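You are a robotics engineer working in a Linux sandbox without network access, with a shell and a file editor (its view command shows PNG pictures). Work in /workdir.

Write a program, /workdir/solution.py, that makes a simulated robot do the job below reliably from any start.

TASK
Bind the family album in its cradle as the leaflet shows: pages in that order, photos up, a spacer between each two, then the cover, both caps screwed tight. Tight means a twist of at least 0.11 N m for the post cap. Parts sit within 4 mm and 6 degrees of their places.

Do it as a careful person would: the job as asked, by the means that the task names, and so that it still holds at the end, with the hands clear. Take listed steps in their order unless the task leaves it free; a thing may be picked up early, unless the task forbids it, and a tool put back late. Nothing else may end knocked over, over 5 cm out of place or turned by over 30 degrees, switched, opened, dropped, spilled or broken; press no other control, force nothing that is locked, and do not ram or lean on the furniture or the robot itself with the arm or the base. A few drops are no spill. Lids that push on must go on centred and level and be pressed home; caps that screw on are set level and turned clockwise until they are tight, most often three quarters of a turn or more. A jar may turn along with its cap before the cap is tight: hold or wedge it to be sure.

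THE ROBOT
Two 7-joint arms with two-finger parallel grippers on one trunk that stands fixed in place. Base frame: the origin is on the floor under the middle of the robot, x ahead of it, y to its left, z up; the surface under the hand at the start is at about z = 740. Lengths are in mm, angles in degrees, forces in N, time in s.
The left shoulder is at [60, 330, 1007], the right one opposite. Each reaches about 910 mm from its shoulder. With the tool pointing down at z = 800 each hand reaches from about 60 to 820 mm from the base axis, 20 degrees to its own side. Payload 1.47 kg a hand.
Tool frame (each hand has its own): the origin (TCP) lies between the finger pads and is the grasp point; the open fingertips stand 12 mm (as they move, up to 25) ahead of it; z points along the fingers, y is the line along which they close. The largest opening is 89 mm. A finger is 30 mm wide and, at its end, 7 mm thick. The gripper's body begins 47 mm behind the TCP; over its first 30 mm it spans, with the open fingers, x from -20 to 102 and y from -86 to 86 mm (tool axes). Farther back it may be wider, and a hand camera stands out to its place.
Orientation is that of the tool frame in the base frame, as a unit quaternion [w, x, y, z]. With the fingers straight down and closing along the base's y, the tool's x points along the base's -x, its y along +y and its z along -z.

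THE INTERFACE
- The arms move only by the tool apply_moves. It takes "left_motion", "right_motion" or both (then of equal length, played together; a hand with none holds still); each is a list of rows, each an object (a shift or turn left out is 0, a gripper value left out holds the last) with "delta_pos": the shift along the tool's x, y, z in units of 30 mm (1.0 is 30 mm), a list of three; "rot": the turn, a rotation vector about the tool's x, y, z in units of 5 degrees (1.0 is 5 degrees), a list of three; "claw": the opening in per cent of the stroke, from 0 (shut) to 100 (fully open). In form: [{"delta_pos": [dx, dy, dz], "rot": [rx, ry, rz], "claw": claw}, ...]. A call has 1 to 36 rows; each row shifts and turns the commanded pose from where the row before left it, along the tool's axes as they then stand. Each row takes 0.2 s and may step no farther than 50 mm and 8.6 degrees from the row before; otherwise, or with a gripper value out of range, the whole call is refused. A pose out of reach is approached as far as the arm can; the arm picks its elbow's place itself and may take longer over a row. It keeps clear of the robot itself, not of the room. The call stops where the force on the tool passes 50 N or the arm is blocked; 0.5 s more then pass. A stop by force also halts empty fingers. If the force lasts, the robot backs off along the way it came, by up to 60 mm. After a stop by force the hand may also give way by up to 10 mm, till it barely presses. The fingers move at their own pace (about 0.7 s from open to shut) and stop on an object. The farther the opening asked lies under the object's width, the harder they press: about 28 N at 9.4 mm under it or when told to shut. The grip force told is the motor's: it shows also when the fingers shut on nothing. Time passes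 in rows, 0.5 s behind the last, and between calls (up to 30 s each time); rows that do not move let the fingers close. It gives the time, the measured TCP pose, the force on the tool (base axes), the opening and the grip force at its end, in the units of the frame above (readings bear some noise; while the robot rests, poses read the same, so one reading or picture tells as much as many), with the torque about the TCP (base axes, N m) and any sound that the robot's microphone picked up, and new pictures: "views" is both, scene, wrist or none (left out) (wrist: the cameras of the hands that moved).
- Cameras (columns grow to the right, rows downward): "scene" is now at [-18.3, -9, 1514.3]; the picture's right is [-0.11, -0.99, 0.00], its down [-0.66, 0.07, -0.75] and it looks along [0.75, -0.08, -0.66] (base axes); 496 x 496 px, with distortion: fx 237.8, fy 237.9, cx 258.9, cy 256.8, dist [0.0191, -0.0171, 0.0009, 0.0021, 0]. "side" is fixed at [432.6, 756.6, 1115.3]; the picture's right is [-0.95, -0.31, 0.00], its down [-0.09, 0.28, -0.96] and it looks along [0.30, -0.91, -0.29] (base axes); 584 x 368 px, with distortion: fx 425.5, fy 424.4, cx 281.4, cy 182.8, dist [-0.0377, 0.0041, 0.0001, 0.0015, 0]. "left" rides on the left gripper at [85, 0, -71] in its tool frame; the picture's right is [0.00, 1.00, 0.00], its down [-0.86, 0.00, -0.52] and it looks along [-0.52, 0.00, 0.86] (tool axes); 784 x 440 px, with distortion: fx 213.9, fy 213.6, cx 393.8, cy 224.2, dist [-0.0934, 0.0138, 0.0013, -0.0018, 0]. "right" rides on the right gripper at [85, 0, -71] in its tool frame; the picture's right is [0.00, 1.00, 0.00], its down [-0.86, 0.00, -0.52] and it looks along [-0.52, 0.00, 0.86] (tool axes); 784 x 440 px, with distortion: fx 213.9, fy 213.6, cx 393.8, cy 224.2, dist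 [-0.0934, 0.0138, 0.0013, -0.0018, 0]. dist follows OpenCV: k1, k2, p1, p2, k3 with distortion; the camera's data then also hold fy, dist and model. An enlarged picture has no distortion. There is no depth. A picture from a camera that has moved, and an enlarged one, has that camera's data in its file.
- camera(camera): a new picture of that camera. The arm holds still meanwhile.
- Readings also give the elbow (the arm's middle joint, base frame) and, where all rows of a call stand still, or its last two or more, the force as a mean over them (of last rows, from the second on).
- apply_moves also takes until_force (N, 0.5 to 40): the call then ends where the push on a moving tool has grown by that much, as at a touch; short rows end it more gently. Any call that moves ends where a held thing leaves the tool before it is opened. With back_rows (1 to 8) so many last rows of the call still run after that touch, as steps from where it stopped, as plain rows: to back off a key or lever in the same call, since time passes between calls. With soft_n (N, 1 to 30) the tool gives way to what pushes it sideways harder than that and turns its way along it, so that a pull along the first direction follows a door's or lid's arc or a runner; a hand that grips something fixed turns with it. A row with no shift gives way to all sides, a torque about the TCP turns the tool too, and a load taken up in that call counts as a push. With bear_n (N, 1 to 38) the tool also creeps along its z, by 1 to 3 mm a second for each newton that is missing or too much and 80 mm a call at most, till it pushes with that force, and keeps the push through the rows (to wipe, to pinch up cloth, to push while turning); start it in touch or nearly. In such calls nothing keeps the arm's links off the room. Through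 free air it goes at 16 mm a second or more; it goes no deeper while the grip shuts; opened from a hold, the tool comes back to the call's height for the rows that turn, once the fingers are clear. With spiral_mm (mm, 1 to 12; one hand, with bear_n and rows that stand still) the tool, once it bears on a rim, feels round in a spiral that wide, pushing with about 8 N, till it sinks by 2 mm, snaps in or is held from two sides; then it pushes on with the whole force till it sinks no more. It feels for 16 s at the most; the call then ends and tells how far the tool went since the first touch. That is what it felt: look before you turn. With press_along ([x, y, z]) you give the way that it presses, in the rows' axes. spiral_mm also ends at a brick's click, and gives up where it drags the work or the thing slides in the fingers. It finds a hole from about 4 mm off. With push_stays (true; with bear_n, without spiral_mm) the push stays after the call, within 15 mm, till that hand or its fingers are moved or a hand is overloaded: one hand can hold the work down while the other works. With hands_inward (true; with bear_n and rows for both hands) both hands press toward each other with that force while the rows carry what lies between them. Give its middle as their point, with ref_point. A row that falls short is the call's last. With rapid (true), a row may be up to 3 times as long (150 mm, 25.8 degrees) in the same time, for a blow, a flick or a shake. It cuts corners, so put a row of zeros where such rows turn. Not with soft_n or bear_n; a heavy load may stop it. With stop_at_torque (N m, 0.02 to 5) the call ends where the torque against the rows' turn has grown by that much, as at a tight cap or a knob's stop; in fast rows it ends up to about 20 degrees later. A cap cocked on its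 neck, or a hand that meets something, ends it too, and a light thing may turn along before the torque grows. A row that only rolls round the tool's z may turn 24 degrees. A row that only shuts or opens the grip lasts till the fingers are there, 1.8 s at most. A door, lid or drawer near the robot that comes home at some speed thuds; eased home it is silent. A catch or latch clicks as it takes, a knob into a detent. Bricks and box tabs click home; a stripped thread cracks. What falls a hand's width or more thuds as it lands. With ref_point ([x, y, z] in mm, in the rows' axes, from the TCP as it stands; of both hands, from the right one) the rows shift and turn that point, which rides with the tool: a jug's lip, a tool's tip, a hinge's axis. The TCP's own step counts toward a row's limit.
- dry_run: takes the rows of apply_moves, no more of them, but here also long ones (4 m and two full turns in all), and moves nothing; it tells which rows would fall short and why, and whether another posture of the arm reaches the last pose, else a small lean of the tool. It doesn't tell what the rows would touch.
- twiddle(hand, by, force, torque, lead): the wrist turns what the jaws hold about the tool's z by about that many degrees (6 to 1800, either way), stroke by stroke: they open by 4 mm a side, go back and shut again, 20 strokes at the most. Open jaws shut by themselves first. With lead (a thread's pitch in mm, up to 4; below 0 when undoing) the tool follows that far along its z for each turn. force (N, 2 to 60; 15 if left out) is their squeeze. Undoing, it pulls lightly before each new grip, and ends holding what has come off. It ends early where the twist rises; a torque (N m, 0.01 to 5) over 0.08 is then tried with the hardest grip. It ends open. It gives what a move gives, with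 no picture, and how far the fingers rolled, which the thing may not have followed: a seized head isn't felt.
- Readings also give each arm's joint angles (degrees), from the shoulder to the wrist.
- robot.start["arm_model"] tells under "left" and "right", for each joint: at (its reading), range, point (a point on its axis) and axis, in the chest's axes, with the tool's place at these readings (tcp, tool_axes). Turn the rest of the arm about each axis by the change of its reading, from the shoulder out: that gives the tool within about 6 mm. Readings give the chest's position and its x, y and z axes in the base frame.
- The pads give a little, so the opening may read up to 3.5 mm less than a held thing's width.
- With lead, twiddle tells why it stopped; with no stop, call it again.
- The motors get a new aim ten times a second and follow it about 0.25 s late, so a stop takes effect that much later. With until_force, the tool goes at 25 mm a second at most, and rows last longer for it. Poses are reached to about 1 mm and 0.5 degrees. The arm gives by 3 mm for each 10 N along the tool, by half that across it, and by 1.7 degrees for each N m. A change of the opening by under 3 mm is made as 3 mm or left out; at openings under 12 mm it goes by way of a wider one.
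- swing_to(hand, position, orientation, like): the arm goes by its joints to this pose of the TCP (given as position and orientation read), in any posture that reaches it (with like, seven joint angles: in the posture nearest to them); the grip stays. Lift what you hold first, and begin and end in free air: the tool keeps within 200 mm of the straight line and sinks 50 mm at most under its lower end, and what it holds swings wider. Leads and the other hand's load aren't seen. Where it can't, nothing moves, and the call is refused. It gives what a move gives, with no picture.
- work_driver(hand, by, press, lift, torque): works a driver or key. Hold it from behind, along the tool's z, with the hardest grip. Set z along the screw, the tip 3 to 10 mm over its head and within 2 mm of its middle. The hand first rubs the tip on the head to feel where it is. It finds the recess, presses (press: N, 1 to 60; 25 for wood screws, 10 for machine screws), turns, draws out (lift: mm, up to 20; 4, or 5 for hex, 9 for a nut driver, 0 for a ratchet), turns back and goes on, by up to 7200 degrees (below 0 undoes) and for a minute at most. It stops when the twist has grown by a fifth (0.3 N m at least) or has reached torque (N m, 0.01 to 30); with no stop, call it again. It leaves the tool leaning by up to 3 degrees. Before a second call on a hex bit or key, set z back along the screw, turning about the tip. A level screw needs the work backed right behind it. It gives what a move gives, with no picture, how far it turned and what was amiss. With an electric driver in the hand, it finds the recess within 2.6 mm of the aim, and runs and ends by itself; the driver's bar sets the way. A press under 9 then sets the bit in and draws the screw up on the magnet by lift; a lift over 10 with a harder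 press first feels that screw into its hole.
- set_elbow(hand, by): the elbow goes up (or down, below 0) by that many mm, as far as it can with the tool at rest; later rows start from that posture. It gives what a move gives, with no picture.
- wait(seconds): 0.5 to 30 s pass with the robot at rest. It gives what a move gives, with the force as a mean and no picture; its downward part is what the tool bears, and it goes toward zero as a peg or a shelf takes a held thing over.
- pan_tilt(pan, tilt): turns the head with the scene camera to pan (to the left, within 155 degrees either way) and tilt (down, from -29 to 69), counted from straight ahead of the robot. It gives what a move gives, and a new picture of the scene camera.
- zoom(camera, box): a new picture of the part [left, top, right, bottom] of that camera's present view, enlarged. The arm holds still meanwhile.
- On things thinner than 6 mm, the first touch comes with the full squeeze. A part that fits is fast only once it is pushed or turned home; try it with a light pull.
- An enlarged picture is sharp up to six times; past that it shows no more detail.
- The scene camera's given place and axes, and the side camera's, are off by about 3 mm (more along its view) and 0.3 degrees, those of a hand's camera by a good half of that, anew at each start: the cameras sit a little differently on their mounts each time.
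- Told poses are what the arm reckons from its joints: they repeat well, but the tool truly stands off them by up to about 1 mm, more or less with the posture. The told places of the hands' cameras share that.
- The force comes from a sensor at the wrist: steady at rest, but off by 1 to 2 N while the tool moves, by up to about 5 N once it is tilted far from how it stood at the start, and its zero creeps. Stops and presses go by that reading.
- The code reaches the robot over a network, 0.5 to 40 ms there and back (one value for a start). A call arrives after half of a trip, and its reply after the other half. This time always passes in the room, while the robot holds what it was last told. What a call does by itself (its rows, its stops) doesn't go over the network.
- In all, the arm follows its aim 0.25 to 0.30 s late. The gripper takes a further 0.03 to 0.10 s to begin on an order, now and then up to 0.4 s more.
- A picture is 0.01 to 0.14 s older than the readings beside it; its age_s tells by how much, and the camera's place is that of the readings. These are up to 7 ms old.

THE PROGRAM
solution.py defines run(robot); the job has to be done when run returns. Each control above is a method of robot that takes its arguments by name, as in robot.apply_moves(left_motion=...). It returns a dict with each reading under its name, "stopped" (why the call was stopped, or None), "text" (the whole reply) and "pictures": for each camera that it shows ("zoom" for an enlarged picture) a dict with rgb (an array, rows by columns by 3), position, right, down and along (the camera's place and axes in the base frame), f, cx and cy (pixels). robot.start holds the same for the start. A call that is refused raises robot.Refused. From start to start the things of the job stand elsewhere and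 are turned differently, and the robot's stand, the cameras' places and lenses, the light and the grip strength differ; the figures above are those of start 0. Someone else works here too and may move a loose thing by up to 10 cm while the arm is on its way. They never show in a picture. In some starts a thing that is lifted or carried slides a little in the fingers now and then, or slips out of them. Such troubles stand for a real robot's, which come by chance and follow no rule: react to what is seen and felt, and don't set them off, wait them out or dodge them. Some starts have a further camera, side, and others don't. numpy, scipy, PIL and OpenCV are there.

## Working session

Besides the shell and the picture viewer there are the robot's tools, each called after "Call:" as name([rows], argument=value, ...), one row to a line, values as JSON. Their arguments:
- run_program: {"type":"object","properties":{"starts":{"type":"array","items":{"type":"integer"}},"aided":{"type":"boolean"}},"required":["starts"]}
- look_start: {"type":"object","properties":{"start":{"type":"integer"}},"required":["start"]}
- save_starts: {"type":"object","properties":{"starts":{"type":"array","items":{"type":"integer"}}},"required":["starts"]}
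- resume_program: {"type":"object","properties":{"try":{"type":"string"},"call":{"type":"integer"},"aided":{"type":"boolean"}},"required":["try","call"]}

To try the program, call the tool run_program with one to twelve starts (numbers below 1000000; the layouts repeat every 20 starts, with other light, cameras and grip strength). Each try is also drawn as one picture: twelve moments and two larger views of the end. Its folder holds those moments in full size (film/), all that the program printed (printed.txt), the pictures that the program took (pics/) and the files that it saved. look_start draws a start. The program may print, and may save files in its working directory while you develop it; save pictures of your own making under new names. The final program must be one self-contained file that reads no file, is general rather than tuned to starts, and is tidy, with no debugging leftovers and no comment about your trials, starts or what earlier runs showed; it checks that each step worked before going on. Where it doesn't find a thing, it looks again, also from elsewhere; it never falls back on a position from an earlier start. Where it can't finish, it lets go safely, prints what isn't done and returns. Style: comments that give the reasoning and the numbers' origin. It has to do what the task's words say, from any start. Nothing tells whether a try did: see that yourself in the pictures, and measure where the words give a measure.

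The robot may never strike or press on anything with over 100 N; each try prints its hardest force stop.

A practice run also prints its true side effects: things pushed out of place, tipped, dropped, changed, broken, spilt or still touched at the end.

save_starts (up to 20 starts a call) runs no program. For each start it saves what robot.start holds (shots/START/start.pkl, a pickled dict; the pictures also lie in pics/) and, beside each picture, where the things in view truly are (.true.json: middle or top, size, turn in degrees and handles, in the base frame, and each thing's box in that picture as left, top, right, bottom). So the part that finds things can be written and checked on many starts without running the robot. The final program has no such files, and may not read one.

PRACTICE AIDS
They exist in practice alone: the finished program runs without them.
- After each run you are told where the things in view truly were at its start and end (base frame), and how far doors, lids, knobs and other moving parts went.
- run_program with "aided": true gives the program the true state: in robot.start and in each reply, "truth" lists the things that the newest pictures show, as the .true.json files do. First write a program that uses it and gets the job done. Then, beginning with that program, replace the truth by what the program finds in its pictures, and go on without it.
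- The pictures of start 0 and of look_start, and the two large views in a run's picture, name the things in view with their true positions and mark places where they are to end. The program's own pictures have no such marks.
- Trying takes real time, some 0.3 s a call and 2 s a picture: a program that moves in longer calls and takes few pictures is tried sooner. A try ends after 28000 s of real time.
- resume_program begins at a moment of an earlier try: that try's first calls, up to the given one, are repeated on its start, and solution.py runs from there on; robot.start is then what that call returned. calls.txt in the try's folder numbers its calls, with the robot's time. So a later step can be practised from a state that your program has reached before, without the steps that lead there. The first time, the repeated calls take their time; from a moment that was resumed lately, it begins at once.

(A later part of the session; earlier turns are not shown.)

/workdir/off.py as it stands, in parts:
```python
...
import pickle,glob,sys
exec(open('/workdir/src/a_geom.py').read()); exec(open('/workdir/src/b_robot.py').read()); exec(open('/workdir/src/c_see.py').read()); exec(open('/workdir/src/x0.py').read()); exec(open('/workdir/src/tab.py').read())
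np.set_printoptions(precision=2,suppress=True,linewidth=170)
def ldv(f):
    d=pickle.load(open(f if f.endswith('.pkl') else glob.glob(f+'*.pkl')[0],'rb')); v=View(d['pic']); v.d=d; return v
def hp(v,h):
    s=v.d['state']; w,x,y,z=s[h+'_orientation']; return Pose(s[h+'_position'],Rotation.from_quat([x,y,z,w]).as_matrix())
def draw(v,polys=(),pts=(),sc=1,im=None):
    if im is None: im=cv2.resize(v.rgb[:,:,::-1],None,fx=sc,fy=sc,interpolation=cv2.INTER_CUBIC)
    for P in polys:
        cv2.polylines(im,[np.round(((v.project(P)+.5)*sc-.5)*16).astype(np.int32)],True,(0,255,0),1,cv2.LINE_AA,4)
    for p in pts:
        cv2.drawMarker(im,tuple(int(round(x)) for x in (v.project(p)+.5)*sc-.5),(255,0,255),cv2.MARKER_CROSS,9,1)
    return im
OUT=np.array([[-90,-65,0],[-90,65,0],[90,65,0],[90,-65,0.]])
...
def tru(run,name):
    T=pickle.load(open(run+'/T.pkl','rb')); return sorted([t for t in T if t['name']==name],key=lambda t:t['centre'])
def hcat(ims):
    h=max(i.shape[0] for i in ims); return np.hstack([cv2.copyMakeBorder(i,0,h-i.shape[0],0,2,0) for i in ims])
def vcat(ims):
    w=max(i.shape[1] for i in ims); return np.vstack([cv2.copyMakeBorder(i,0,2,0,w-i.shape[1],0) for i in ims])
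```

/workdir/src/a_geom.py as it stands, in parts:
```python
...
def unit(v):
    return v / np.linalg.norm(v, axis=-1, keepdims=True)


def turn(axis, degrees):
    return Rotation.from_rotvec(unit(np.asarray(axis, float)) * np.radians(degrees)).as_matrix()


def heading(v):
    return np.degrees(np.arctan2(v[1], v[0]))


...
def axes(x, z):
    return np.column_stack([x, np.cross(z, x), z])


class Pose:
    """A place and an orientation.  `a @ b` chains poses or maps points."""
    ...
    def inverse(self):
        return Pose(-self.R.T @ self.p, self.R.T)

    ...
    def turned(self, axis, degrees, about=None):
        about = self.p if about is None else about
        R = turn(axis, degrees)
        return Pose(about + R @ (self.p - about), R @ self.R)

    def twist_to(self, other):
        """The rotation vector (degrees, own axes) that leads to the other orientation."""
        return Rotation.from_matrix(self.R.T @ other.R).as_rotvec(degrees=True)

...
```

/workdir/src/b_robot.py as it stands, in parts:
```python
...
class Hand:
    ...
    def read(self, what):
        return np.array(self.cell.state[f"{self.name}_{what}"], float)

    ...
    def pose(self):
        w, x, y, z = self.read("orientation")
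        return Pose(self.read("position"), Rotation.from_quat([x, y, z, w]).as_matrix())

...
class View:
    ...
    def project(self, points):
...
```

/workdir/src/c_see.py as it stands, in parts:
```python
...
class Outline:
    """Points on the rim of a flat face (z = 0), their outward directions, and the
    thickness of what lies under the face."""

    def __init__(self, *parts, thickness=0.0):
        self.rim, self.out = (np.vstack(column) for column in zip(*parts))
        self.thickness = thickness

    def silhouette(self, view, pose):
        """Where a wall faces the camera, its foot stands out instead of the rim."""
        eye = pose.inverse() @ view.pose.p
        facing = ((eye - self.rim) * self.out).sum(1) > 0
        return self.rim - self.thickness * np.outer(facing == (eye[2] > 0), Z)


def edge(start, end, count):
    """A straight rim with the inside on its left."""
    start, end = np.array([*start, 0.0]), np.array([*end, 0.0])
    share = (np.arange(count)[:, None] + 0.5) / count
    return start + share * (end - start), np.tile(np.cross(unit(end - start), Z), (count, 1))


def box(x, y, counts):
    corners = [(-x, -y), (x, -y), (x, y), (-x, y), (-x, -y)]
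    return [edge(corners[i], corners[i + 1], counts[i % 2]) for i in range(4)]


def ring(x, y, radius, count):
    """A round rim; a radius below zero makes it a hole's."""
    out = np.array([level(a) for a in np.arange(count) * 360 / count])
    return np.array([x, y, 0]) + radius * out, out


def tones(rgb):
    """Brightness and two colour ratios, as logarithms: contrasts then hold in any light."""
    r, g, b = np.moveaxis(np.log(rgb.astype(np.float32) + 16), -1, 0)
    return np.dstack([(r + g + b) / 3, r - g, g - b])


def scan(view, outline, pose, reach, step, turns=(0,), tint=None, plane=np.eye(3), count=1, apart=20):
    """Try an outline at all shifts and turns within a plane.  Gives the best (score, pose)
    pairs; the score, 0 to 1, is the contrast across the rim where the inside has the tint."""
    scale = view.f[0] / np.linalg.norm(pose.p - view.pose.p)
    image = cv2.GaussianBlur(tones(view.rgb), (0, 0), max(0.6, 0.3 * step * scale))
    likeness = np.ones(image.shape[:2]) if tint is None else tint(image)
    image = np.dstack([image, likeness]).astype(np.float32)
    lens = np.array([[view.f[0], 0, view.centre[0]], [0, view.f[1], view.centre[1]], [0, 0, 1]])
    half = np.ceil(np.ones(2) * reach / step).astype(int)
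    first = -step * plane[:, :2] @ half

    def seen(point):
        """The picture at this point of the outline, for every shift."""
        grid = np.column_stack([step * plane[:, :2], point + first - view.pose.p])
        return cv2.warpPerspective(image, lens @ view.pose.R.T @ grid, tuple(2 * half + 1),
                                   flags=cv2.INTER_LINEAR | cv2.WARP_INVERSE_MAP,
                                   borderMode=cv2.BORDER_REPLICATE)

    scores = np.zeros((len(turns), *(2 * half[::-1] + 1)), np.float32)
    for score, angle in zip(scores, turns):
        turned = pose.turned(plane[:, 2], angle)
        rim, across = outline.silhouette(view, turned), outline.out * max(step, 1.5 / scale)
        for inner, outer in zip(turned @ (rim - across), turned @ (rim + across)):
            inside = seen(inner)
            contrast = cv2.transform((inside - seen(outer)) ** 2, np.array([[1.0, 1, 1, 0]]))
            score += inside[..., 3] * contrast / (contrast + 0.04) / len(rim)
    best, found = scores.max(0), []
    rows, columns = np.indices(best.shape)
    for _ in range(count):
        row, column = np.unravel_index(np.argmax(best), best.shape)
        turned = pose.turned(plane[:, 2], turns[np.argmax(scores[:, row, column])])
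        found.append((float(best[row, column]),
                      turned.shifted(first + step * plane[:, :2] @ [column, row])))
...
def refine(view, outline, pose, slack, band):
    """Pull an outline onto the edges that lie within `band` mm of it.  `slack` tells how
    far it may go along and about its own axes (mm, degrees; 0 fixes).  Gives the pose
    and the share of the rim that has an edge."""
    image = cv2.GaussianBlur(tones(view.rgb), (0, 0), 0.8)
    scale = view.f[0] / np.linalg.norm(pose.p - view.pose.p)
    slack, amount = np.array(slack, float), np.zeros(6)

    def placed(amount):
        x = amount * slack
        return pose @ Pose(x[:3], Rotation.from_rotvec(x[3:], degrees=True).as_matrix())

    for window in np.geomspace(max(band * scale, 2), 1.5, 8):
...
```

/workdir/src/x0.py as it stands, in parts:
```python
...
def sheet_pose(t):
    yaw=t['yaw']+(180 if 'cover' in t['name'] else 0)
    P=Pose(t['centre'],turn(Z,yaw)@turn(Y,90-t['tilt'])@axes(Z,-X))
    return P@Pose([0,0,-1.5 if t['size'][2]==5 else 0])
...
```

View /workdir/v/a.png

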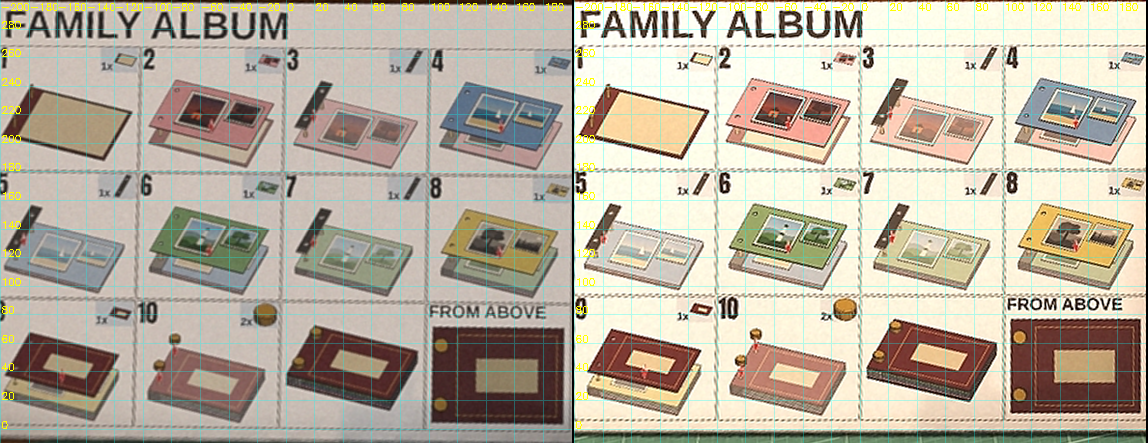

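```bash
cd /workdir; cat > src/d_things.py <<'E'


# ---------------------------------------------------------------- the things

# Heights: the table's is given; the others are measured up from it on the parts.
TABLE = 740.0
BACK_TOP = TABLE + 48
POST_TIP = TABLE + 75
SHOULDER = POST_TIP - 7      # the 5 mm thread ends on the 6 mm shaft
RACK_TOP = TABLE + 190
RAIL_TOP = TABLE + 15
TRAY_FLOOR = TABLE + 5
PAGE, COVER, SPACER, CAP_HEIGHT = 2.0, 3.0, 3.0, 11.0   # thicknesses
SPACER_WIDTH, CAP_WIDTH = 22.0, 20.0
PAIR = np.array([[-40.0, 0, 0], [40, 0, 0]])            # posts, and holes, about their middle

# A sheet's frame: origin in the middle of the photo side, x from the holes to the free
# end, z out of the photos.  Its holes' frame has x along them, like the posts' frame.
SHEET_CORNERS = np.array([[x, y, 0.0] for x in (-90, 90) for y in (-65, 65)])
SHEET_HOLES = Pose([-78, 0, 0], axes(Y, Z))


def sheet_end(depth, count):
    """The free end of a sheet, with so much of both sides."""
    return Outline(edge((90 - depth, -65), (90, -65), count), edge((90, -65), (90, 65), 12),
                   edge((90, 65), (90 - depth, 65), count), thickness=PAGE)


def holes(count):
    return [ring(x, 0, -4, count) for x in PAIR[:, 0]]


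SHEET = Outline(*box(90, 65, (14, 10)), thickness=PAGE)
HOLES = Outline(*holes(16), thickness=PAGE)
BOUND_END = Outline(*holes(16), edge((65, -30), (65, 12), 6), edge((65, 12), (-65, 12), 12),
                    edge((-65, 12), (-65, -30), 6), thickness=PAGE)
STRIP = Outline(*box(65, 11, (8, 3)), thickness=SPACER)
HOLED_STRIP = Outline(*box(65, 11, (16, 8)), *holes(16), thickness=SPACER)
CAP = Outline(ring(0, 0, CAP_WIDTH / 2, 32), thickness=CAP_HEIGHT - 1)
LEAFLET = Outline(*box(210, 148.5, (8, 6)))   # an A3 board
ENDPAPER = Outline(*box(59, 75, (6, 7)))      # on the album's back; its middle is 89.5 from the posts


def tinted(colour, spread):
    """How like this pair of colour ratios each pixel is."""
    return lambda image: 1 / (1 + (((image[..., 1:] - colour) / spread) ** 2).sum(-1) ** 2)


WHITE, GREY, BRASS = tinted((0.02, 0.08), 0.17), tinted((0.11, 0.1), 0.15), tinted((0.3, 0.95), 0.42)


def colour_at(view, points):
    pixels = view.project(points).astype(np.float32)[None]
    return np.median(cv2.remap(tones(view.rgb), pixels, None, cv2.INTER_LINEAR)[0], axis=0)


def sheet_colour(view, pose):
    """The colour of the margin at the free end, which no photo covers."""
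    return colour_at(view, pose @ [[86, y, 0] for y in range(-56, 57, 8)])


def post_outline(view, spine, lowest):
    """The posts' silhouette, drawn in the plane of their tips: each slice of a post is
    a disc there, shifted toward the camera's foot."""
    eye = spine.inverse() @ view.pose.p
    slices = [(0, 1.7), (0.9, 2.65)] + [(d, 2.65 if d < 7 else 3) for d in np.arange(2, lowest, 0.5)]
    parts = []
    for post in PAIR:
        toward = unit((eye - post) * [1, 1, 0])
        discs = [((eye + (post - depth * Z - eye) * eye[2] / (eye[2] + depth)) * [1, 1, 0],
                  radius * eye[2] / (eye[2] + depth)) for depth, radius in slices]
        centres, radii = (np.array(column) for column in zip(*discs))
        out = np.array([turn(Z, a) @ -toward for a in np.linspace(-80, 80, 11)])
        outermost = np.argmax(out @ centres.T + radii, axis=1)
        parts.append((centres[outermost] + radii[outermost, None] * out, out))
        for side in (np.cross(Z, toward), np.cross(toward, Z)):
            down = np.linspace(2, len(slices) - 1, 4).astype(int)
            parts.append((centres[down] + radii[down, None] * side, np.tile(side, (4, 1))))
    return Outline(*parts)


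def standing(x, y, lean=3):
    """A sheet in the rack, holes down, facing the robot and leaning back."""
    return Pose([x, y, RACK_TOP - 90], turn(Y, lean) @ axes(Z, -X))
E
sed -i "s#exec(open('/workdir/src/x0.py').read());#exec(open('/workdir/src/x0.py').read()); exec(open('/workdir/src/d_things.py').read());#" off.py
cat > t1.py <<'E'
from off import *
import time
for r in sorted(glob.glob('runs/013_*')):
    v=ldv(r+'/001'); C=np.array(tru(r,'album back')[0]['centre']); t0=time.time()
    f=scan(v,ENDPAPER,Pose([620,0,BACK_TOP]),(260,320),4,range(-30,31,5),WHITE,count=2,apart=60)
    p,q=refine(v,ENDPAPER,f[0][1],(5,5,0,0,0,4),4)
    print(r[-7:],'paper %.2f/%.2f'%(f[0][0],f[1][0]),(p@[0,11.5,0]-C)[:2],'%.1f q%.2f'%(heading(p.R[:,0]),q),end=' | ')
    f=scan(v,LEAFLET,Pose([900,0,TABLE+131],turn(Y,30)@axes(-Y,-X)),(300,320),8,range(-36,37,3),WHITE,count=2,apart=100)
    z=ldv(r+'/002'); p,q=refine(z,LEAFLET,f[0][1],(8,8,8,2,1,3),10)
    print('leaf %.2f/%.2f'%(f[0][0],f[1][0]),'q%.2f'%q,end=' | ')
    S=np.array([t['centre'] for t in tru(r,'spacer strip')])
    f=scan(v,STRIP,Pose([620,300,RAIL_TOP+3]),(260,280),4,range(-45,46,5),GREY,count=4,apart=40)
    print('strip',[(round(s,2),int(np.linalg.norm((S-p.p)[:,:2],axis=1).min())) for s,p in f],end=' ')
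    sh=[sheet_pose(t) for t in tru(r,'album page')+tru(r,'album cover')]; S=np.array([s@[90,0,0] for s in sh])
    f=scan(v,sheet_end(28,4),standing(580,-280),(280,260),4,range(-40,41,4),count=7,apart=16)
    print('%.1fs'%(time.time()-t0)); print('    sheets',[(round(s,2),int(np.argmin(np.linalg.norm(S-p@[90,0,0],axis=1))),int(np.linalg.norm(S-p@[90,0,0],axis=1).min())) for s,p in f])
E
python t1.py
```

```text
start20 paper 0.80/0.48 [ 7.45 -0.58] -0.4 q1.00 | leaf 0.90/0.52 q1.00 | strip [(0.62, 6), (0.61, 6), (0.59, 6), (0.49, 153)] 0.6s
    sheets [(0.92, 3, 10), (0.86, 0, 263), (0.86, 0, 9), (0.85, 2, 9), (0.82, 0, 269), (0.81, 4, 8), (0.8, 3, 229)]
start22 paper 0.95/0.52 [ 1.37 -0.48] -0.4 q1.00 | leaf 0.88/0.54 q1.00 | strip [(0.55, 290), (0.55, 5), (0.51, 4), (0.48, 330)] 0.6s
    sheets [(0.96, 3, 2), (0.95, 4, 2), (0.89, 0, 1), (0.89, 4, 78), (0.86, 4, 132), (0.85, 4, 128), (0.85, 2, 1)]
start24 paper 0.94/0.42 [-3.21  8.99] -0.2 q1.00 | leaf 0.87/0.52 q1.00 | strip [(0.49, 8), (0.47, 132), (0.44, 9), (0.43, 7)] 0.6s
    sheets [(0.95, 3, 11), (0.91, 4, 8), (0.88, 0, 6), (0.84, 0, 280), (0.83, 2, 9), (0.82, 2, 160), (0.8, 3, 95)]
start25 paper 0.92/0.51 [ 4.34 -2.41] -0.3 q1.00 | leaf 0.94/0.57 q1.00 | strip [(0.59, 5), (0.59, 7), (0.56, 4), (0.48, 181)] 0.6s
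    sheets [(0.96, 3, 7), (0.89, 0, 7), (0.89, 1, 297), (0.88, 2, 5), (0.85, 4, 6), (0.84, 0, 339), (0.81, 1, 3)]
start28 paper 0.94/0.52 [-3.33  4.18] 0.2 q1.00 | leaf 0.93/0.53 q1.00 | strip [(0.59, 1), (0.56, 0), (0.52, 6), (0.47, 184)] 0.6s
    sheets [(0.94, 4, 5), (0.92, 3, 5), (0.89, 0, 285), (0.87, 0, 4), (0.84, 0, 260), (0.83, 4, 94), (0.81, 1, 158)]
start32 paper 0.95/0.53 [0.81 5.18] 0.1 q1.00 | leaf 0.89/0.51 q0.93 | strip [(0.72, 7), (0.7, 7), (0.66, 7), (0.56, 303)] 0.6s
    sheets [(0.96, 4, 3), (0.94, 3, 3), (0.85, 2, 2), (0.84, 1, 2), (0.82, 0, 2), (0.8, 3, 130), (0.79, 4, 141)]
start33 paper 0.95/0.40 [ 2.19 -2.55] -0.3 q1.00 | leaf 0.92/0.53 q1.00 | strip [(0.48, 2), (0.47, 7), (0.46, 138), (0.45, 5)] 0.7s
    sheets [(0.95, 3, 6), (0.89, 4, 8), (0.86, 0, 4), (0.85, 3, 65), (0.83, 2, 4), (0.82, 0, 255), (0.81, 0, 253)]
start36 paper 0.94/0.64 [4.59 0.74] -0.3 q1.00 | leaf 0.83/0.48 q0.79 | strip [(0.66, 11), (0.65, 8), (0.63, 7), (0.47, 218)] 0.7s
    sheets [(0.93, 4, 2), (0.92, 3, 4), (0.91, 4, 274), (0.8, 4, 262), (0.78, 1, 8), (0.76, 2, 97), (0.76, 0, 0)]
```

```bash
cd /workdir; cat >> src/d_things.py <<'E'


def read_leaflet(view, pose):
    """The colours of the pages in the order of the steps, then the cover's.

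    The steps fill a grid of panels, 101.5 by 86 mm; 2, 4, 6 and 8 each show a page.
    Its bare margin beside the holes runs from (-70, 85) to (-79, 64) in panel 2."""
    margin = np.linspace([-70, 85, 0], [-79, 64, 0], 9)
    margin = np.vstack([margin + dx * X for dx in (-2, 0, 2)])
    pages = [margin + [203 * column, -86 * row, 0] for row in (0, 1) for column in (0, 1)]
    cover = np.linspace([125, -85, 0], [175, -85, 0], 9)   # in the last panel, from above
    return [colour_at(view, pose @ points) for points in pages + [cover]]
E
cat > t2.py <<'E'
from off import *
for r in sorted(glob.glob('runs/013_*')):
    v=ldv(r+'/001')
    f=scan(v,LEAFLET,Pose([900,0,TABLE+131],turn(Y,30)@axes(-Y,-X)),(300,320),8,range(-36,37,3),WHITE,count=2,apart=100)
    z=ldv(r+'/002'); p,q=refine(z,LEAFLET,f[0][1],(8,8,8,2,1,3),10)
    print('leaf',np.ravel(read_leaflet(z,p)),colour_at(z,p@[[x,130,0] for x in range(50,180,10)]))
    sh=[sheet_pose(t) for t in tru(r,'album page')+tru(r,'album cover')]; v=ldv(r+'/003'); c=[]
    for i in (1,3,0,2,4):
        s,p=scan(v,sheet_end(28,4),sh[i],14,2)[0]; c.append(sheet_colour(v,p))
    print('real',np.ravel(c))
E
python t2.py
```

```text
leaf [ 5.01  0.34  0.02  4.85 -0.14 -0.16  4.77 -0.16  0.34  4.95  0.14  0.52  4.13  0.45 -0.  ] [5.35 0.06 0.04]
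real [ 5.19  0.27 -0.06  5.06 -0.18 -0.19  5.07 -0.18  0.25  5.16  0.12  0.45  4.15  0.42 -0.06]
leaf [ 5.31  0.36  0.1   5.13 -0.04 -0.07  5.05 -0.06  0.42  5.19  0.21  0.63  4.37  0.54  0.1 ] [5.56 0.01 0.08]
real [ 5.05  0.34  0.04  4.94 -0.07 -0.07  4.88 -0.11  0.36  5.02  0.25  0.54  3.99  0.4  -0.01]
leaf [ 5.21  0.42  0.11  5.05 -0.04 -0.06  4.94 -0.04  0.45  5.08  0.25  0.66  4.28  0.55  0.11] [5.51 0.08 0.09]
real [ 5.04  0.3  -0.04  4.91 -0.12 -0.14  4.92 -0.15  0.26  4.99  0.21  0.46  4.09  0.38 -0.06]
leaf [ 5.28  0.3   0.06  5.13 -0.1  -0.05  5.06 -0.12  0.38  5.19  0.14  0.53  4.38  0.46  0.05] [5.56 0.02 0.06]
real [ 5.15  0.3   0.    5.04 -0.15 -0.12  5.02 -0.15  0.33  5.1   0.16  0.53  4.2   0.38  0.  ]
leaf [ 5.16  0.37  0.05  5.06 -0.11 -0.12  4.91 -0.11  0.38  5.13  0.17  0.56  4.32  0.48  0.04] [5.5  0.06 0.05]
real [ 4.84  0.32  0.04  4.75 -0.09 -0.07  4.74 -0.12  0.34  4.8   0.26  0.49  4.05  0.28 -0.04]
leaf [ 5.24  0.34  0.05  5.08 -0.12 -0.12  5.   -0.12  0.38  5.14  0.17  0.58  4.32  0.47  0.05] [5.52 0.04 0.06]
real [ 5.09  0.3  -0.01  4.75 -0.13 -0.16  4.98 -0.13  0.31  4.87  0.2   0.47  3.84  0.39 -0.07]
leaf [ 5.35  0.33  0.09  5.21 -0.1  -0.07  5.12 -0.1   0.42  5.28  0.15  0.62  4.48  0.49  0.09] [5.6  0.   0.02]
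real [ 5.16  0.3   0.03  5.18 -0.12 -0.08  5.02 -0.14  0.34  5.13  0.19  0.54  4.28  0.45  0.02]
leaf [ 5.3   0.27  0.01  5.13 -0.2  -0.16  5.05 -0.19  0.33  5.21  0.09  0.51  4.39  0.4   0.  ] [ 5.59 -0.02  0.  ]
real [ 4.89  0.28  0.07  4.82 -0.14 -0.04  4.68 -0.15  0.36  4.88  0.22  0.53  4.2   0.19 -0.02]
```

```bash
cd /workdir; python - <<'E'
s=open('src/d_things.py').read()
a=s.index('def tinted'); b=s.index('def colour_at')
s=s[:a]+'''def tinted(colour, brightness, ratios):
    """How like a colour each pixel is, given how far brightness and ratios may stray."""
    spread = np.array([brightness, ratios, ratios])
    return lambda image: 1 / (1 + (((image - colour) / spread) ** 2).sum(-1) ** 2)


WHITE = tinted((5.5, 0.02, 0.08), 0.8, 0.17)
GREY = tinted((4.7, 0.11, 0.1), 0.55, 0.18)
BRASS = tinted((4.9, 0.3, 0.95), 2.0, 0.42)


'''+s[b:]
open('src/d_things.py','w').write(s)
E
cat > t2.py <<'E'
from off import *
for r in sorted(glob.glob('runs/013_*')):
    v=ldv(r+'/001')
    f=scan(v,LEAFLET,Pose([900,0,TABLE+131],turn(Y,30)@axes(-Y,-X)),(300,320),8,range(-36,37,3),WHITE,count=2,apart=100)
    z=ldv(r+'/002'); p,q=refine(z,LEAFLET,f[0][1],(8,8,8,2,1,3),10)
    sh=[sheet_pose(t) for t in tru(r,'album page')+tru(r,'album cover')]
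    print(r[-2:],end=' ')
    for i,c in zip((1,3,0,2,4),read_leaflet(z,p)):
        f=scan(v,sheet_end(28,4),standing(580,-280),(280,260),4,range(-40,41,4),tinted(c,0.7,0.22),count=2,apart=25)
        print('%.2f/%.2f d%2.0f a%2.0f |'%(f[0][0],f[1][0],np.linalg.norm(f[0][1]@[90,0,0]-sh[i]@[90,0,0]),heading(f[0][1].R[:,1])-heading(sh[i].R[:,1])),end=' ')
    S=np.array([t['centre'] for t in tru(r,'spacer strip')])
    f=scan(v,STRIP,Pose([620,300,RAIL_TOP+3]),(260,280),3,range(-45,46,4),GREY,count=4,apart=40)
    print('strip',[(round(s,2),int(np.linalg.norm((S-p.p)[:,:2],axis=1).min())) for s,p in f])
    v=ldv(r+'/005'); m=S.mean(0)
    f=scan(v,STRIP,Pose(m+[-20,0,2]),150,3,range(-90,90,4),GREY,count=4,apart=40)
    print('   hand',[(round(s,2),int(np.linalg.norm((S-p.p)[:,:2],axis=1).min()),round(refine(v,HOLED_STRIP,p,(3,3,0,0,0,3),4)[1],2)) for s,p in f],end=' ')
    K=np.array([t['centre'] for t in tru(r,'post cap')])
    f=scan(v,CAP,Pose(m+[-20,0,0]),150,2,tint=BRASS,count=3,apart=18)
    print('caps',[(round(s,2),int(np.linalg.norm((K-p.p)[:,:2],axis=1).min()),round(refine(v,CAP,p,(3,3,0,0,0,0),2)[1],2)) for s,p in f])
E
python t2.py
```

```text
20 0.70/0.59 d 7 a-1 | 0.90/0.49 d11 a-1 | 0.67/0.42 d 4 a-1 | 0.64/0.35 d 6 a 3 | 0.68/0.45 d 9 a-1 | strip [(0.61, 6), (0.61, 6), (0.6, 6), (0.35, 158)]
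   hand [(0.71, 1, 0.97), (0.71, 2, 0.93), (0.65, 1, 1.0), (0.4, 58, 0.57)] caps [(0.84, 3, 1.0), (0.84, 1, 1.0), (0.16, 51, 0.56)]
22 0.74/0.38 d 1 a 1 | 0.82/0.49 d 2 a 1 | 0.86/0.48 d 2 a 1 | 0.60/0.35 d 1 a 1 | 0.57/0.57 d 2 a 2 | strip [(0.48, 5), (0.48, 6), (0.47, 7), (0.32, 37)]
   hand [(0.61, 4, 1.0), (0.61, 4, 1.0), (0.58, 4, 1.0), (0.54, 169, 0.59)] caps [(0.86, 2, 1.0), (0.85, 2, 1.0), (0.17, 36, 0.66)]
24 0.55/0.41 d 6 a 0 | 0.91/0.47 d11 a 0 | 0.48/0.41 d 8 a 0 | 0.30/0.25 d 9 a 0 | 0.71/0.42 d 9 a 1 | strip [(0.49, 8), (0.48, 7), (0.46, 7), (0.3, 43)]
   hand [(0.74, 0, 1.0), (0.73, 3, 1.0), (0.72, 0, 0.97), (0.42, 55, 0.51)] caps [(0.82, 3, 1.0), (0.78, 2, 1.0), (0.18, 18, 0.53)]
25 0.80/0.46 d 3 a-1 | 0.92/0.53 d 2 a-1 | 0.80/0.46 d 2 a-1 | 0.79/0.41 d 4 a 3 | 0.79/0.55 d 7 a 3 | strip [(0.64, 5), (0.62, 5), (0.6, 7), (0.39, 360)]
   hand [(0.76, 1, 1.0), (0.75, 2, 1.0), (0.75, 1, 1.0), (0.45, 55, 0.65)] caps [(0.82, 1, 1.0), (0.81, 3, 1.0), (0.19, 65, 0.62)]
28 0.68/0.42 d 7 a-1 | 0.73/0.46 d 5 a-1 | 0.68/0.44 d 4 a-1 | 0.53/0.30 d 2 a 3 | 0.57/0.44 d 6 a 4 | strip [(0.65, 6), (0.62, 1), (0.61, 6), (0.35, 42)]
   hand [(0.75, 1, 1.0), (0.75, 3, 1.0), (0.75, 3, 0.97), (0.43, 56, 0.49)] caps [(0.85, 3, 1.0), (0.79, 2, 1.0), (0.15, 15, 0.53)]
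32 0.70/0.40 d 2 a 0 | 0.81/0.48 d 4 a 0 | 0.76/0.52 d 3 a 0 | 0.60/0.35 d 2 a 0 | 0.50/0.43 d 7 a 1 | strip [(0.72, 7), (0.71, 6), (0.7, 7), (0.42, 38)]
   hand [(0.75, 2, 1.0), (0.72, 1, 1.0), (0.7, 1, 1.0), (0.45, 148, 0.69)] caps [(0.86, 2, 1.0), (0.81, 2, 1.0), (0.18, 16, 0.56)]
33 0.75/0.44 d 2 a 1 | 0.92/0.48 d 2 a 1 | 0.82/0.47 d 4 a 1 | 0.69/0.34 d 4 a 1 | 0.58/0.42 d 4 a 2 | strip [(0.49, 2), (0.49, 6), (0.49, 4), (0.29, 41)]
   hand [(0.7, 0, 0.99), (0.68, 2, 1.0), (0.67, 3, 1.0), (0.44, 55, 0.56)] caps [(0.86, 1, 1.0), (0.83, 1, 1.0), (0.17, 17, 0.53)]
36 0.60/0.44 d 4 a 2 | 0.63/0.41 d 4 a 2 | 0.60/0.48 d 4 a 2 | 0.59/0.36 d 5 a 2 | 0.64/0.59 d 3 a 2 | strip [(0.65, 8), (0.64, 10), (0.63, 7), (0.39, 33)]
   hand [(0.77, 1, 1.0), (0.77, 0, 1.0), (0.75, 3, 1.0), (0.44, 56, 0.5)] caps [(0.84, 1, 1.0), (0.8, 0, 1.0), (0.18, 58, 0.59)]
```

```bash
cd /workdir; python - <<'E'
s=open('src/c_see.py').read()
old=s[s.index("        rim, across = outline.silhouette"):s.index("            inside = seen(inner)")]
new='''        rim, out = turned @ outline.silhouette(view, turned), outline.out @ turned.R.T
        across = unit(np.cross(rim - view.pose.p, np.cross(turned.R[:, 2], out)))
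        across *= np.sign((across * out).sum(1, keepdims=True)) * max(step, 1.5 / scale)
        for inner, outer in zip(rim - across, rim + across):
'''
s=s.replace(old,new); open('src/c_see.py','w').write(s)
E
cat > t3.py <<'E'
from off import *
ims=[]
for r in sorted(glob.glob('runs/013_*')):
    v=ldv(r+'/001')
    f=scan(v,LEAFLET,Pose([900,0,TABLE+131],turn(Y,30)@axes(-Y,-X)),(300,320),8,range(-36,37,3),WHITE,count=2,apart=100)
    z=ldv(r+'/002'); p,q=refine(z,LEAFLET,f[0][1],(8,8,8,2,1,3),10)
    sh=[sheet_pose(t) for t in tru(r,'album page')+tru(r,'album cover')]
    cols=read_leaflet(z,p)
    s,anchor=max((scan(v,sheet_end(28,4),standing(580,-280),(280,260),4,range(-40,41,4),tinted(c,0.7,0.22))[0] for c in cols),key=lambda f:f[0])
    lane=turn(Z,heading(anchor.R[:,1])-90); z=ldv(r+'/003'); P={}
    print(r[-2:],end=' ')
    for i,c in zip((1,3,0,2,4),cols):
        f=scan(z,sheet_end(28,4),anchor,(200,14),2,range(-4,5,2),tinted(c,0.7,0.22),plane=lane,count=2,apart=12)
        print('%.2f/%.2f d%2.0f a%2.0f |'%(f[0][0],f[1][0],np.linalg.norm(f[0][1]@[90,0,0]-sh[i]@[90,0,0]),heading(f[0][1].R[:,1])-heading(sh[i].R[:,1])),end=' ')
        P[i]=(f[0][1],c)
    h=ldv(r+'/012'); print('\n   ',end=''); im=None
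    for i in (2,3,4):
        p,c=P[i]
        f=scan(h,sheet_end(60,5),p,20,1.5,range(-4,5),tinted(c,0.9,0.28),count=2,apart=8)
        p,q=refine(h,sheet_end(130 if i==2 else 50,12),f[0][1],(1.5,4,6,3,4,0),3)
        print('%.2f/%.2f q%.2f'%(f[0][0],f[1][0],q),sh[i].inverse()@(p@[90,0,-1])-[90,0,0],sh[i].twist_to(p).round(1),end=' | ')
        im=draw(h,[p@OUT],im=im)
    ims.append(im); print()
cv2.imwrite('v/a.png',vcat([hcat(ims[0:2]),hcat(ims[4:6])]))
E
python t3.py
```

```text
20 0.80/0.47 d 6 a 1 | 0.94/0.54 d 7 a-1 | 0.80/0.49 d 5 a 1 | 0.87/0.48 d 7 a 1 | 0.80/0.63 d 8 a 1 | 
   0.77/0.52 q1.00 [-3.62  2.32  4.14] [0.6 0.1 0.1] | 0.83/0.55 q1.00 [-4.    2.55  4.6 ] [ 0.6 -2.2  0.1] | 0.54/0.47 q0.92 [-1.64  4.72  7.53] [ 0.4 -1.7  0. ] | 
22 0.80/0.49 d 1 a-1 | 0.93/0.54 d 1 a-1 | 0.89/0.53 d 2 a 1 | 0.73/0.51 d 2 a-1 | 0.83/0.55 d 2 a 2 | 
   0.69/0.46 q1.00 [ 0.01 -0.52  1.11] [0.7 0.4 0.1] | 0.84/0.57 q1.00 [0.47 0.31 0.44] [-0.4 -0.6 -0. ] | 0.66/0.51 q0.94 [0.48 0.08 0.39] [1.  0.5 0. ] | 
24 0.61/0.41 d 7 a 0 | 0.92/0.53 d 9 a 0 | 0.57/0.45 d 6 a 0 | 0.52/0.31 d10 a 0 | 0.70/0.46 d 8 a 1 | 
   0.60/0.36 q1.00 [-0.32  0.67 -3.57] [-0.1  0.3 -0. ] | 0.92/0.53 q1.00 [ 1.08  0.73 -3.07] [-0.2 -0.2 -0.1] | 0.62/0.48 q0.86 [-1.06  1.23 -3.89] [0.7 1.6 0. ] | 
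25 0.82/0.51 d 7 a 1 | 0.93/0.59 d 5 a-1 | 0.91/0.52 d 4 a 1 | 0.92/0.53 d 4 a 1 | 0.81/0.55 d 6 a 1 | 
   0.81/0.51 q1.00 [ 0.26  2.06 -1.51] [0.6 0.3 0. ] | 0.94/0.57 q1.00 [ 0.91  2.14 -0.92] [0.6 0.  0. ] | 0.69/0.52 q0.94 [ 0.75  1.49 -1.96] [0.6 0.5 0. ] | 
28 0.81/0.55 d 3 a-1 | 0.89/0.56 d 3 a 1 | 0.89/0.53 d 5 a 1 | 0.76/0.48 d 4 a 1 | 0.77/0.55 d 4 a 0 | 
   0.76/0.50 q1.00 [-0.02 -2.1  -3.92] [-0.3  0.1 -0.1] | 0.87/0.55 q1.00 [ 0.73 -1.45 -3.7 ] [-0.4  0.2 -0.1] | 0.71/0.52 q0.94 [-0.64 -2.26 -4.58] [ 0.6  0.9 -0. ] | 
32 0.79/0.49 d 1 a-2 | 0.87/0.55 d 1 a-2 | 0.79/0.51 d 3 a 0 | 0.76/0.48 d 1 a 0 | 0.71/0.50 d 2 a 1 | 
   0.73/0.51 q1.00 [-1.08 -0.89 -0.54] [-0.5  0.1 -0. ] | 0.86/0.58 q1.00 [-0.3  -0.65 -0.25] [-0.5 -1.1 -0. ] | 0.65/0.49 q0.94 [-0.49 -1.46 -0.79] [0.9 0.5 0. ] | 
33 0.81/0.47 d 5 a-1 | 0.96/0.55 d 4 a-1 | 0.88/0.54 d 3 a 1 | 0.83/0.48 d 3 a 1 | 0.84/0.54 d 6 a 2 | 
   0.67/0.54 q1.00 [ 1.58 -0.76 -0.26] [-0.7  0.4 -0.1] | 0.87/0.57 q1.00 [ 3.29 -0.39  0.56] [-0.8  0.9 -0.2] | 0.68/0.52 q0.89 [ 0.09 -1.25 -1.7 ] [-1.1  0.   0. ] | 
36 0.84/0.57 d 4 a 0 | 0.89/0.53 d 3 a 0 | 0.87/0.56 d 3 a 0 | 0.78/0.47 d 5 a 0 | 0.80/0.51 d 5 a 0 | 
   0.73/0.54 q1.00 [-1.08  0.02  2.07] [0.8 0.2 0.1] | 0.85/0.52 q1.00 [-0.99  1.5   2.36] [0.8 0.4 0. ] | 0.72/0.53 q0.89 [-0.38  0.5   4.08] [ 2.3  0.6 -0. ] | 
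```

View /workdir/v/a.png

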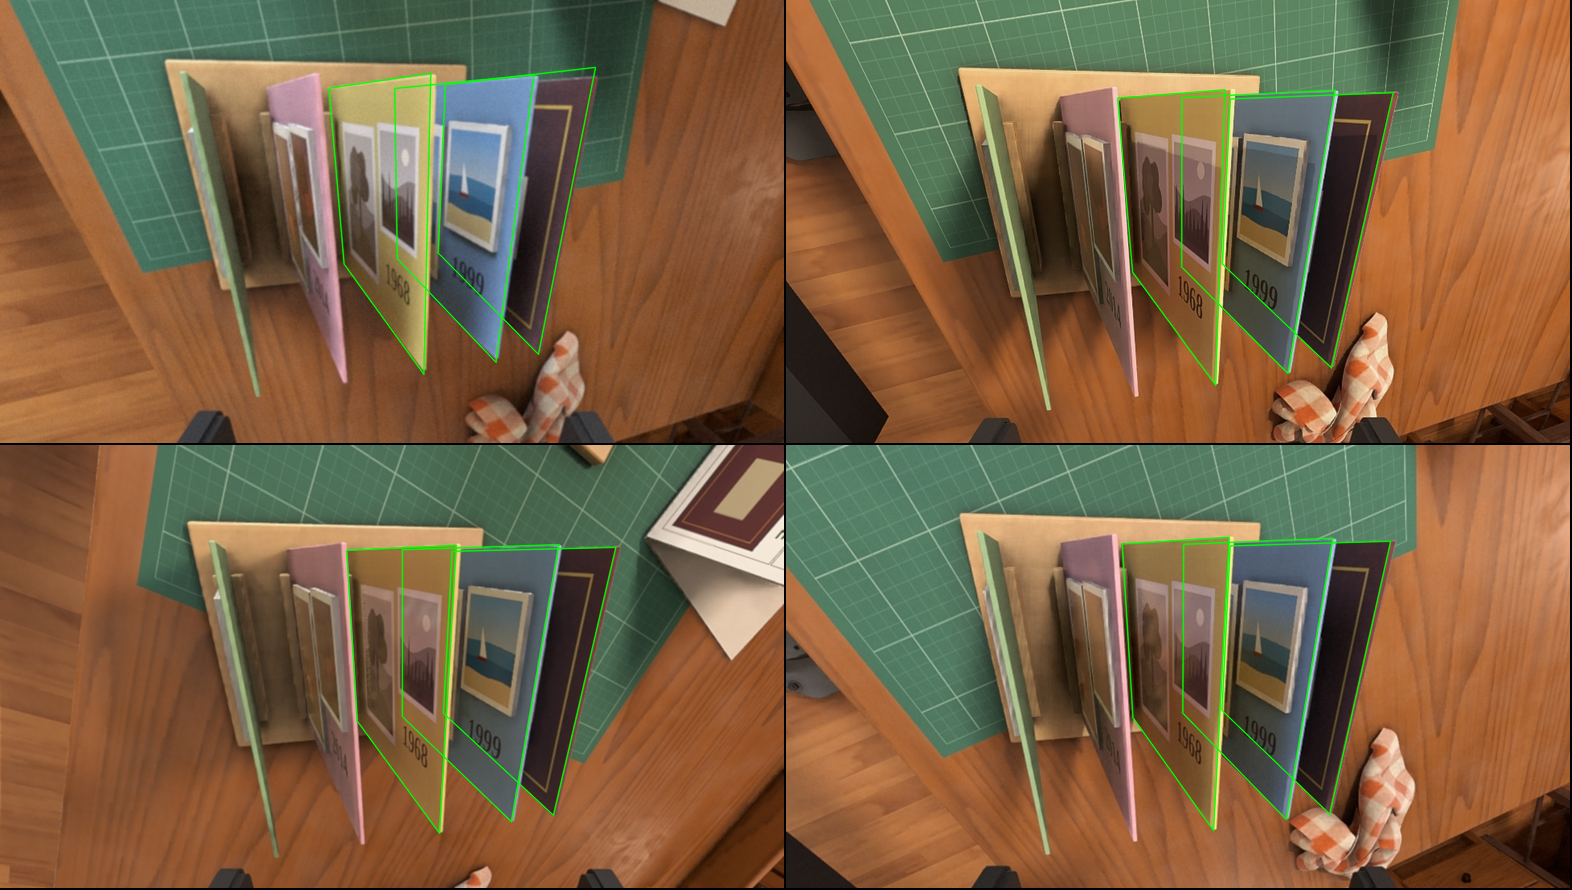

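```bash
cd /workdir; python - <<'E'
s=open('src/c_see.py').read()
s=s.replace('''    thickness of what lies under the face."""

    def __init__(self, *parts, thickness=0.0):''','''    thickness of what lies under the face.  `shade` weighs brightness against colour:
    it is low for things whose glints and lit walls would draw false rims."""

    def __init__(self, *parts, thickness=0.0, shade=1.0):''')
s=s.replace("self.thickness = thickness\n","self.thickness, self.shade = thickness, shade\n")
s=s.replace("np.array([[1.0, 1, 1, 0]]))","weights)")
s=s.replace("    first = -step * plane[:, :2] @ half\n","    first = -step * plane[:, :2] @ half\n    weights = np.array([[outline.shade ** 2, 1.0, 1, 0]])\n")
s=s.replace("image = cv2.GaussianBlur(tones(view.rgb), (0, 0), 0.8)","image = cv2.GaussianBlur(tones(view.rgb), (0, 0), 0.8) * np.float32([outline.shade, 1, 1])")
open('src/c_see.py','w').write(s)
s=open('src/d_things.py').read()
s=s.replace("(90 - depth, 65), count), thickness=PAGE)","(90 - depth, 65), count), thickness=PAGE, shade=0.25)")
s=s.replace("    return Outline(*parts)","    return Outline(*parts, shade=0.25)")
open('src/d_things.py','w').write(s)
E
cat > t4.py <<'E'
from off import *
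ims=[]
def find_posts(v,spine,reach,lowest=14):
    f=scan(v,post_outline(v,spine,lowest),spine,reach,0.8,np.arange(-2,2.1,1),BRASS,count=2,apart=6)
    p=f[0][1]
    p,q=refine(v,post_outline(v,p,lowest),p,(2,2,3,0,0,2),1.5)
    return f[0][0],f[1][0],q,p
for r in sorted(glob.glob('runs/013_*')):
    C=np.array(tru(r,'album back')[0]['centre'])+[0,78,15]; A=[];b=[];row=[]
    print(r[-2:],end=' ')
    for k in ('009','010','011','014'):
        v=ldv(r+'/'+k); s,s2,q,p=find_posts(v,Pose(C),14)
        print('%.2f/%.2f q%.2f'%(s,s2,q),p.p-C,'%.1f'%heading(p.R[:,0]),end='|')
        if k!='014': A.append(np.c_[np.eye(3),-hp(v,'left').R]); b.append(p.p-C)
        o=post_outline(v,p,14); im=draw(v,sc=2)
        for x in (v.project(p@o.rim)+.5)*2-.5: cv2.circle(im,tuple(np.round(x*16).astype(int)),16,(255,0,0),-1,cv2.LINE_AA,4)
        im=cv2.copyMakeBorder(im,90,90,90,90,0)
        for x in np.round(v.project(p@PAIR-2*Z)*2).astype(int): row.append(im[x[1]:x[1]+180,x[0]:x[0]+180])
    A=np.vstack(A+[[0,0,10,0,0,0]]); b=np.r_[np.ravel(b),0]; x=np.linalg.lstsq(A,b)[0]
    print('\n     p',x[:3],'delta',x[3:],'res',(A@x-b)[:9]); ims.append(hcat(row))
cv2.imwrite('v/a.png',vcat(ims[:5]))
E
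python t4.py; python t3.py | grep q
```

```text
20 0.81/0.34 q0.95 [-2.09 -3.66  0.54] -1.5|0.85/0.34 q1.00 [ 1.85 -2.39 -0.1 ] 0.2|0.72/0.37 q1.00 [1.99 2.69 3.75] 0.0|0.50/0.26 q0.74 [-2.1   1.29 -0.32] -2.4|
     p [-0.61 -0.18  0.  ] delta [-3.58 -0.87  1.24] res [-0.31  0.25  0.66  0.35  0.05  1.7  -0.04 -0.3  -2.36]
22 0.72/0.31 q0.97 [-1.53 -0.86 -0.31] -0.2|0.91/0.40 q1.00 [ 0.95 -1.27 -0.33] -0.0|0.89/0.39 q1.00 [2.21 0.94 0.06] -0.1|0.67/0.14 q1.00 [-0.89 -0.55  0.03] 0.1|
     p [ 0.15  0.42 -0.  ] delta [-1.62 -1.23 -0.19] res [ 0.02  0.11  0.11  0.08 -0.15  0.14 -0.1   0.04 -0.25]
24 0.85/0.33 q0.95 [-0.88 -1.55  0.06] -1.8|0.89/0.46 q0.97 [ 0.22  0.88 -1.27] 0.5|0.86/0.36 q0.95 [-0.36  1.67 -0.52] -1.3|0.69/0.13 q1.00 [ 2.92 -1.9  -0.69] -0.1|
     p [-1.02  0.34  0.  ] delta [-1.46  0.42 -0.57] res [ 0.09  0.4  -0.64  0.28 -0.56  0.7  -0.37  0.16 -0.06]
25 0.84/0.33 q0.95 [ 1.56  1.14 -1.57] -1.8|0.90/0.41 q1.00 [0.19 1.75 1.19] -0.0|0.81/0.41 q1.00 [-1.13  0.22  2.06] -0.3|0.72/0.16 q1.00 [ 1.96 -0.76  1.25] -0.0|
     p [0.38 0.43 0.  ] delta [1.03 0.96 0.56] res [ 0.09 -0.1   2.13 -0.21  0.04 -0.63  0.12  0.07 -1.5 ]
28 0.85/0.33 q0.97 [-2.48  1.86 -0.04] -1.9|0.88/0.48 q1.00 [-2.9  -0.19 -1.86] 0.5|0.79/0.36 q0.97 [ 1.05 -0.23  2.48] -0.0|0.66/0.15 q1.00 [ 1.41 -1.91 -0.76] -0.3|
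     p [-0.83  1.24  0.  ] delta [ 0.66 -2.06  0.19] res [-0.25  0.42  0.24  0.7  -0.25  2.05 -0.46 -0.16 -2.29]
32 0.72/0.33 q1.00 [ 0.08  0.48 -0.85] -0.0|0.89/0.48 q1.00 [ 0.34  0.94 -0.64] -0.4|0.87/0.39 q1.00 [ 0.18  0.49 -0.79] -0.1|0.64/0.20 q1.00 [-0.55 -0.02 -1.42] -0.3|
     p [0.18 0.61 0.  ] delta [-0.03  0.08 -0.76] res [ 0.17  0.09  0.09 -0.11 -0.27 -0.12 -0.06  0.18  0.03]
33 0.72/0.31 q1.00 [ 1.84  2.08 -2.39] -0.3|0.75/0.48 q0.95 [-1.55  2.69 -2.69] -0.4|0.76/0.33 q1.00 [-3.54 -0.39 -2.19] -0.3|0.67/0.12 q1.00 [-1.65 -0.95  1.82] -0.6|
     p [-0.56  0.27  0.  ] delta [ 1.84  2.23 -2.42] res [-0.   -0.18 -0.02 -0.17  0.22  0.26  0.18 -0.04 -0.24]
36 0.84/0.32 q1.00 [-0.45 -0.43 -2.05] -1.6|0.92/0.41 q1.00 [ 0.92 -0.22  0.97] -0.1|0.85/0.42 q1.00 [1.35 1.35 1.14] -0.1|0.64/0.14 q1.00 [-4.14  2.91 -0.29] 0.3|
     p [ 0.23  0.64 -0.  ] delta [-1.18 -0.37  0.02] res [-0.06  0.08  2.06  0.15 -0.05 -0.95 -0.09 -0.04 -1.12]
   0.63/0.40 q0.69 [-0.74  6.05  5.46] [0.4 1.  0. ] | 0.74/0.48 q1.00 [-3.33  2.66  4.92] [ 0.6 -2.2  0.1] | 0.53/0.45 q0.75 [-1.81  4.57  7.45] [ 0.4 -0.6  0. ] | 
   0.52/0.34 q1.00 [ 0.07 -0.52  1.11] [0.7 0.4 0.1] | 0.78/0.50 q1.00 [0.41 0.25 0.33] [-0.4 -0.9 -0. ] | 0.62/0.48 q0.92 [-0.12  0.22 -0.39] [ 0.8 -0.  -0. ] | 
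   0.48/0.30 q1.00 [ 0.03  0.72 -3.75] [-0.2  0.2 -0. ] | 0.84/0.42 q1.00 [ 1.37  0.78 -2.98] [-0.2 -0.4 -0.1] | 0.61/0.46 q0.86 [-0.89  1.37 -3.78] [0.8 2.6 0. ] | 
   0.70/0.44 q1.00 [ 0.47  2.08 -1.5 ] [0.5 0.3 0. ] | 0.85/0.50 q0.97 [ 1.13  2.16 -0.83] [ 0.5 -0.1  0. ] | 0.69/0.51 q0.89 [ 1.18  1.97 -1.72] [ 0.6  1.2 -0. ] | 
   0.60/0.40 q1.00 [ 0.14 -2.06 -4.35] [-0.7  0.1 -0.1] | 0.80/0.44 q1.00 [ 1.23 -1.46 -3.39] [-0.4 -0.6 -0.1] | 0.69/0.50 q0.86 [-0.57 -2.22 -4.67] [ 0.7  0.6 -0. ] | 
   0.53/0.37 q1.00 [-0.94 -0.86 -0.53] [-0.6 -0.  -0. ] | 0.80/0.50 q1.00 [-0.31 -0.74 -0.38] [-0.5 -1.1 -0. ] | 0.61/0.47 q0.92 [-0.56 -1.45 -1.03] [ 0.8 -0.2  0. ] | 
   0.55/0.45 q1.00 [ 1.61 -0.69 -0.31] [-0.8  0.5 -0.1] | 0.76/0.50 q1.00 [ 3.67 -0.33  0.76] [-0.9 -0.1 -0.2] | 0.66/0.51 q0.86 [ 2.29 -0.95 -1.25] [ 0.3  2.6 -0.1] | 
   0.58/0.45 q1.00 [-1.02  0.06  1.83] [0.6 0.2 0.1] | 0.76/0.46 q1.00 [-0.75  1.51  2.4 ] [ 0.8 -0.   0. ] | 0.68/0.51 q0.92 [-1.37  0.79  2.09] [ 1.1  0.5 -0. ] | 
```

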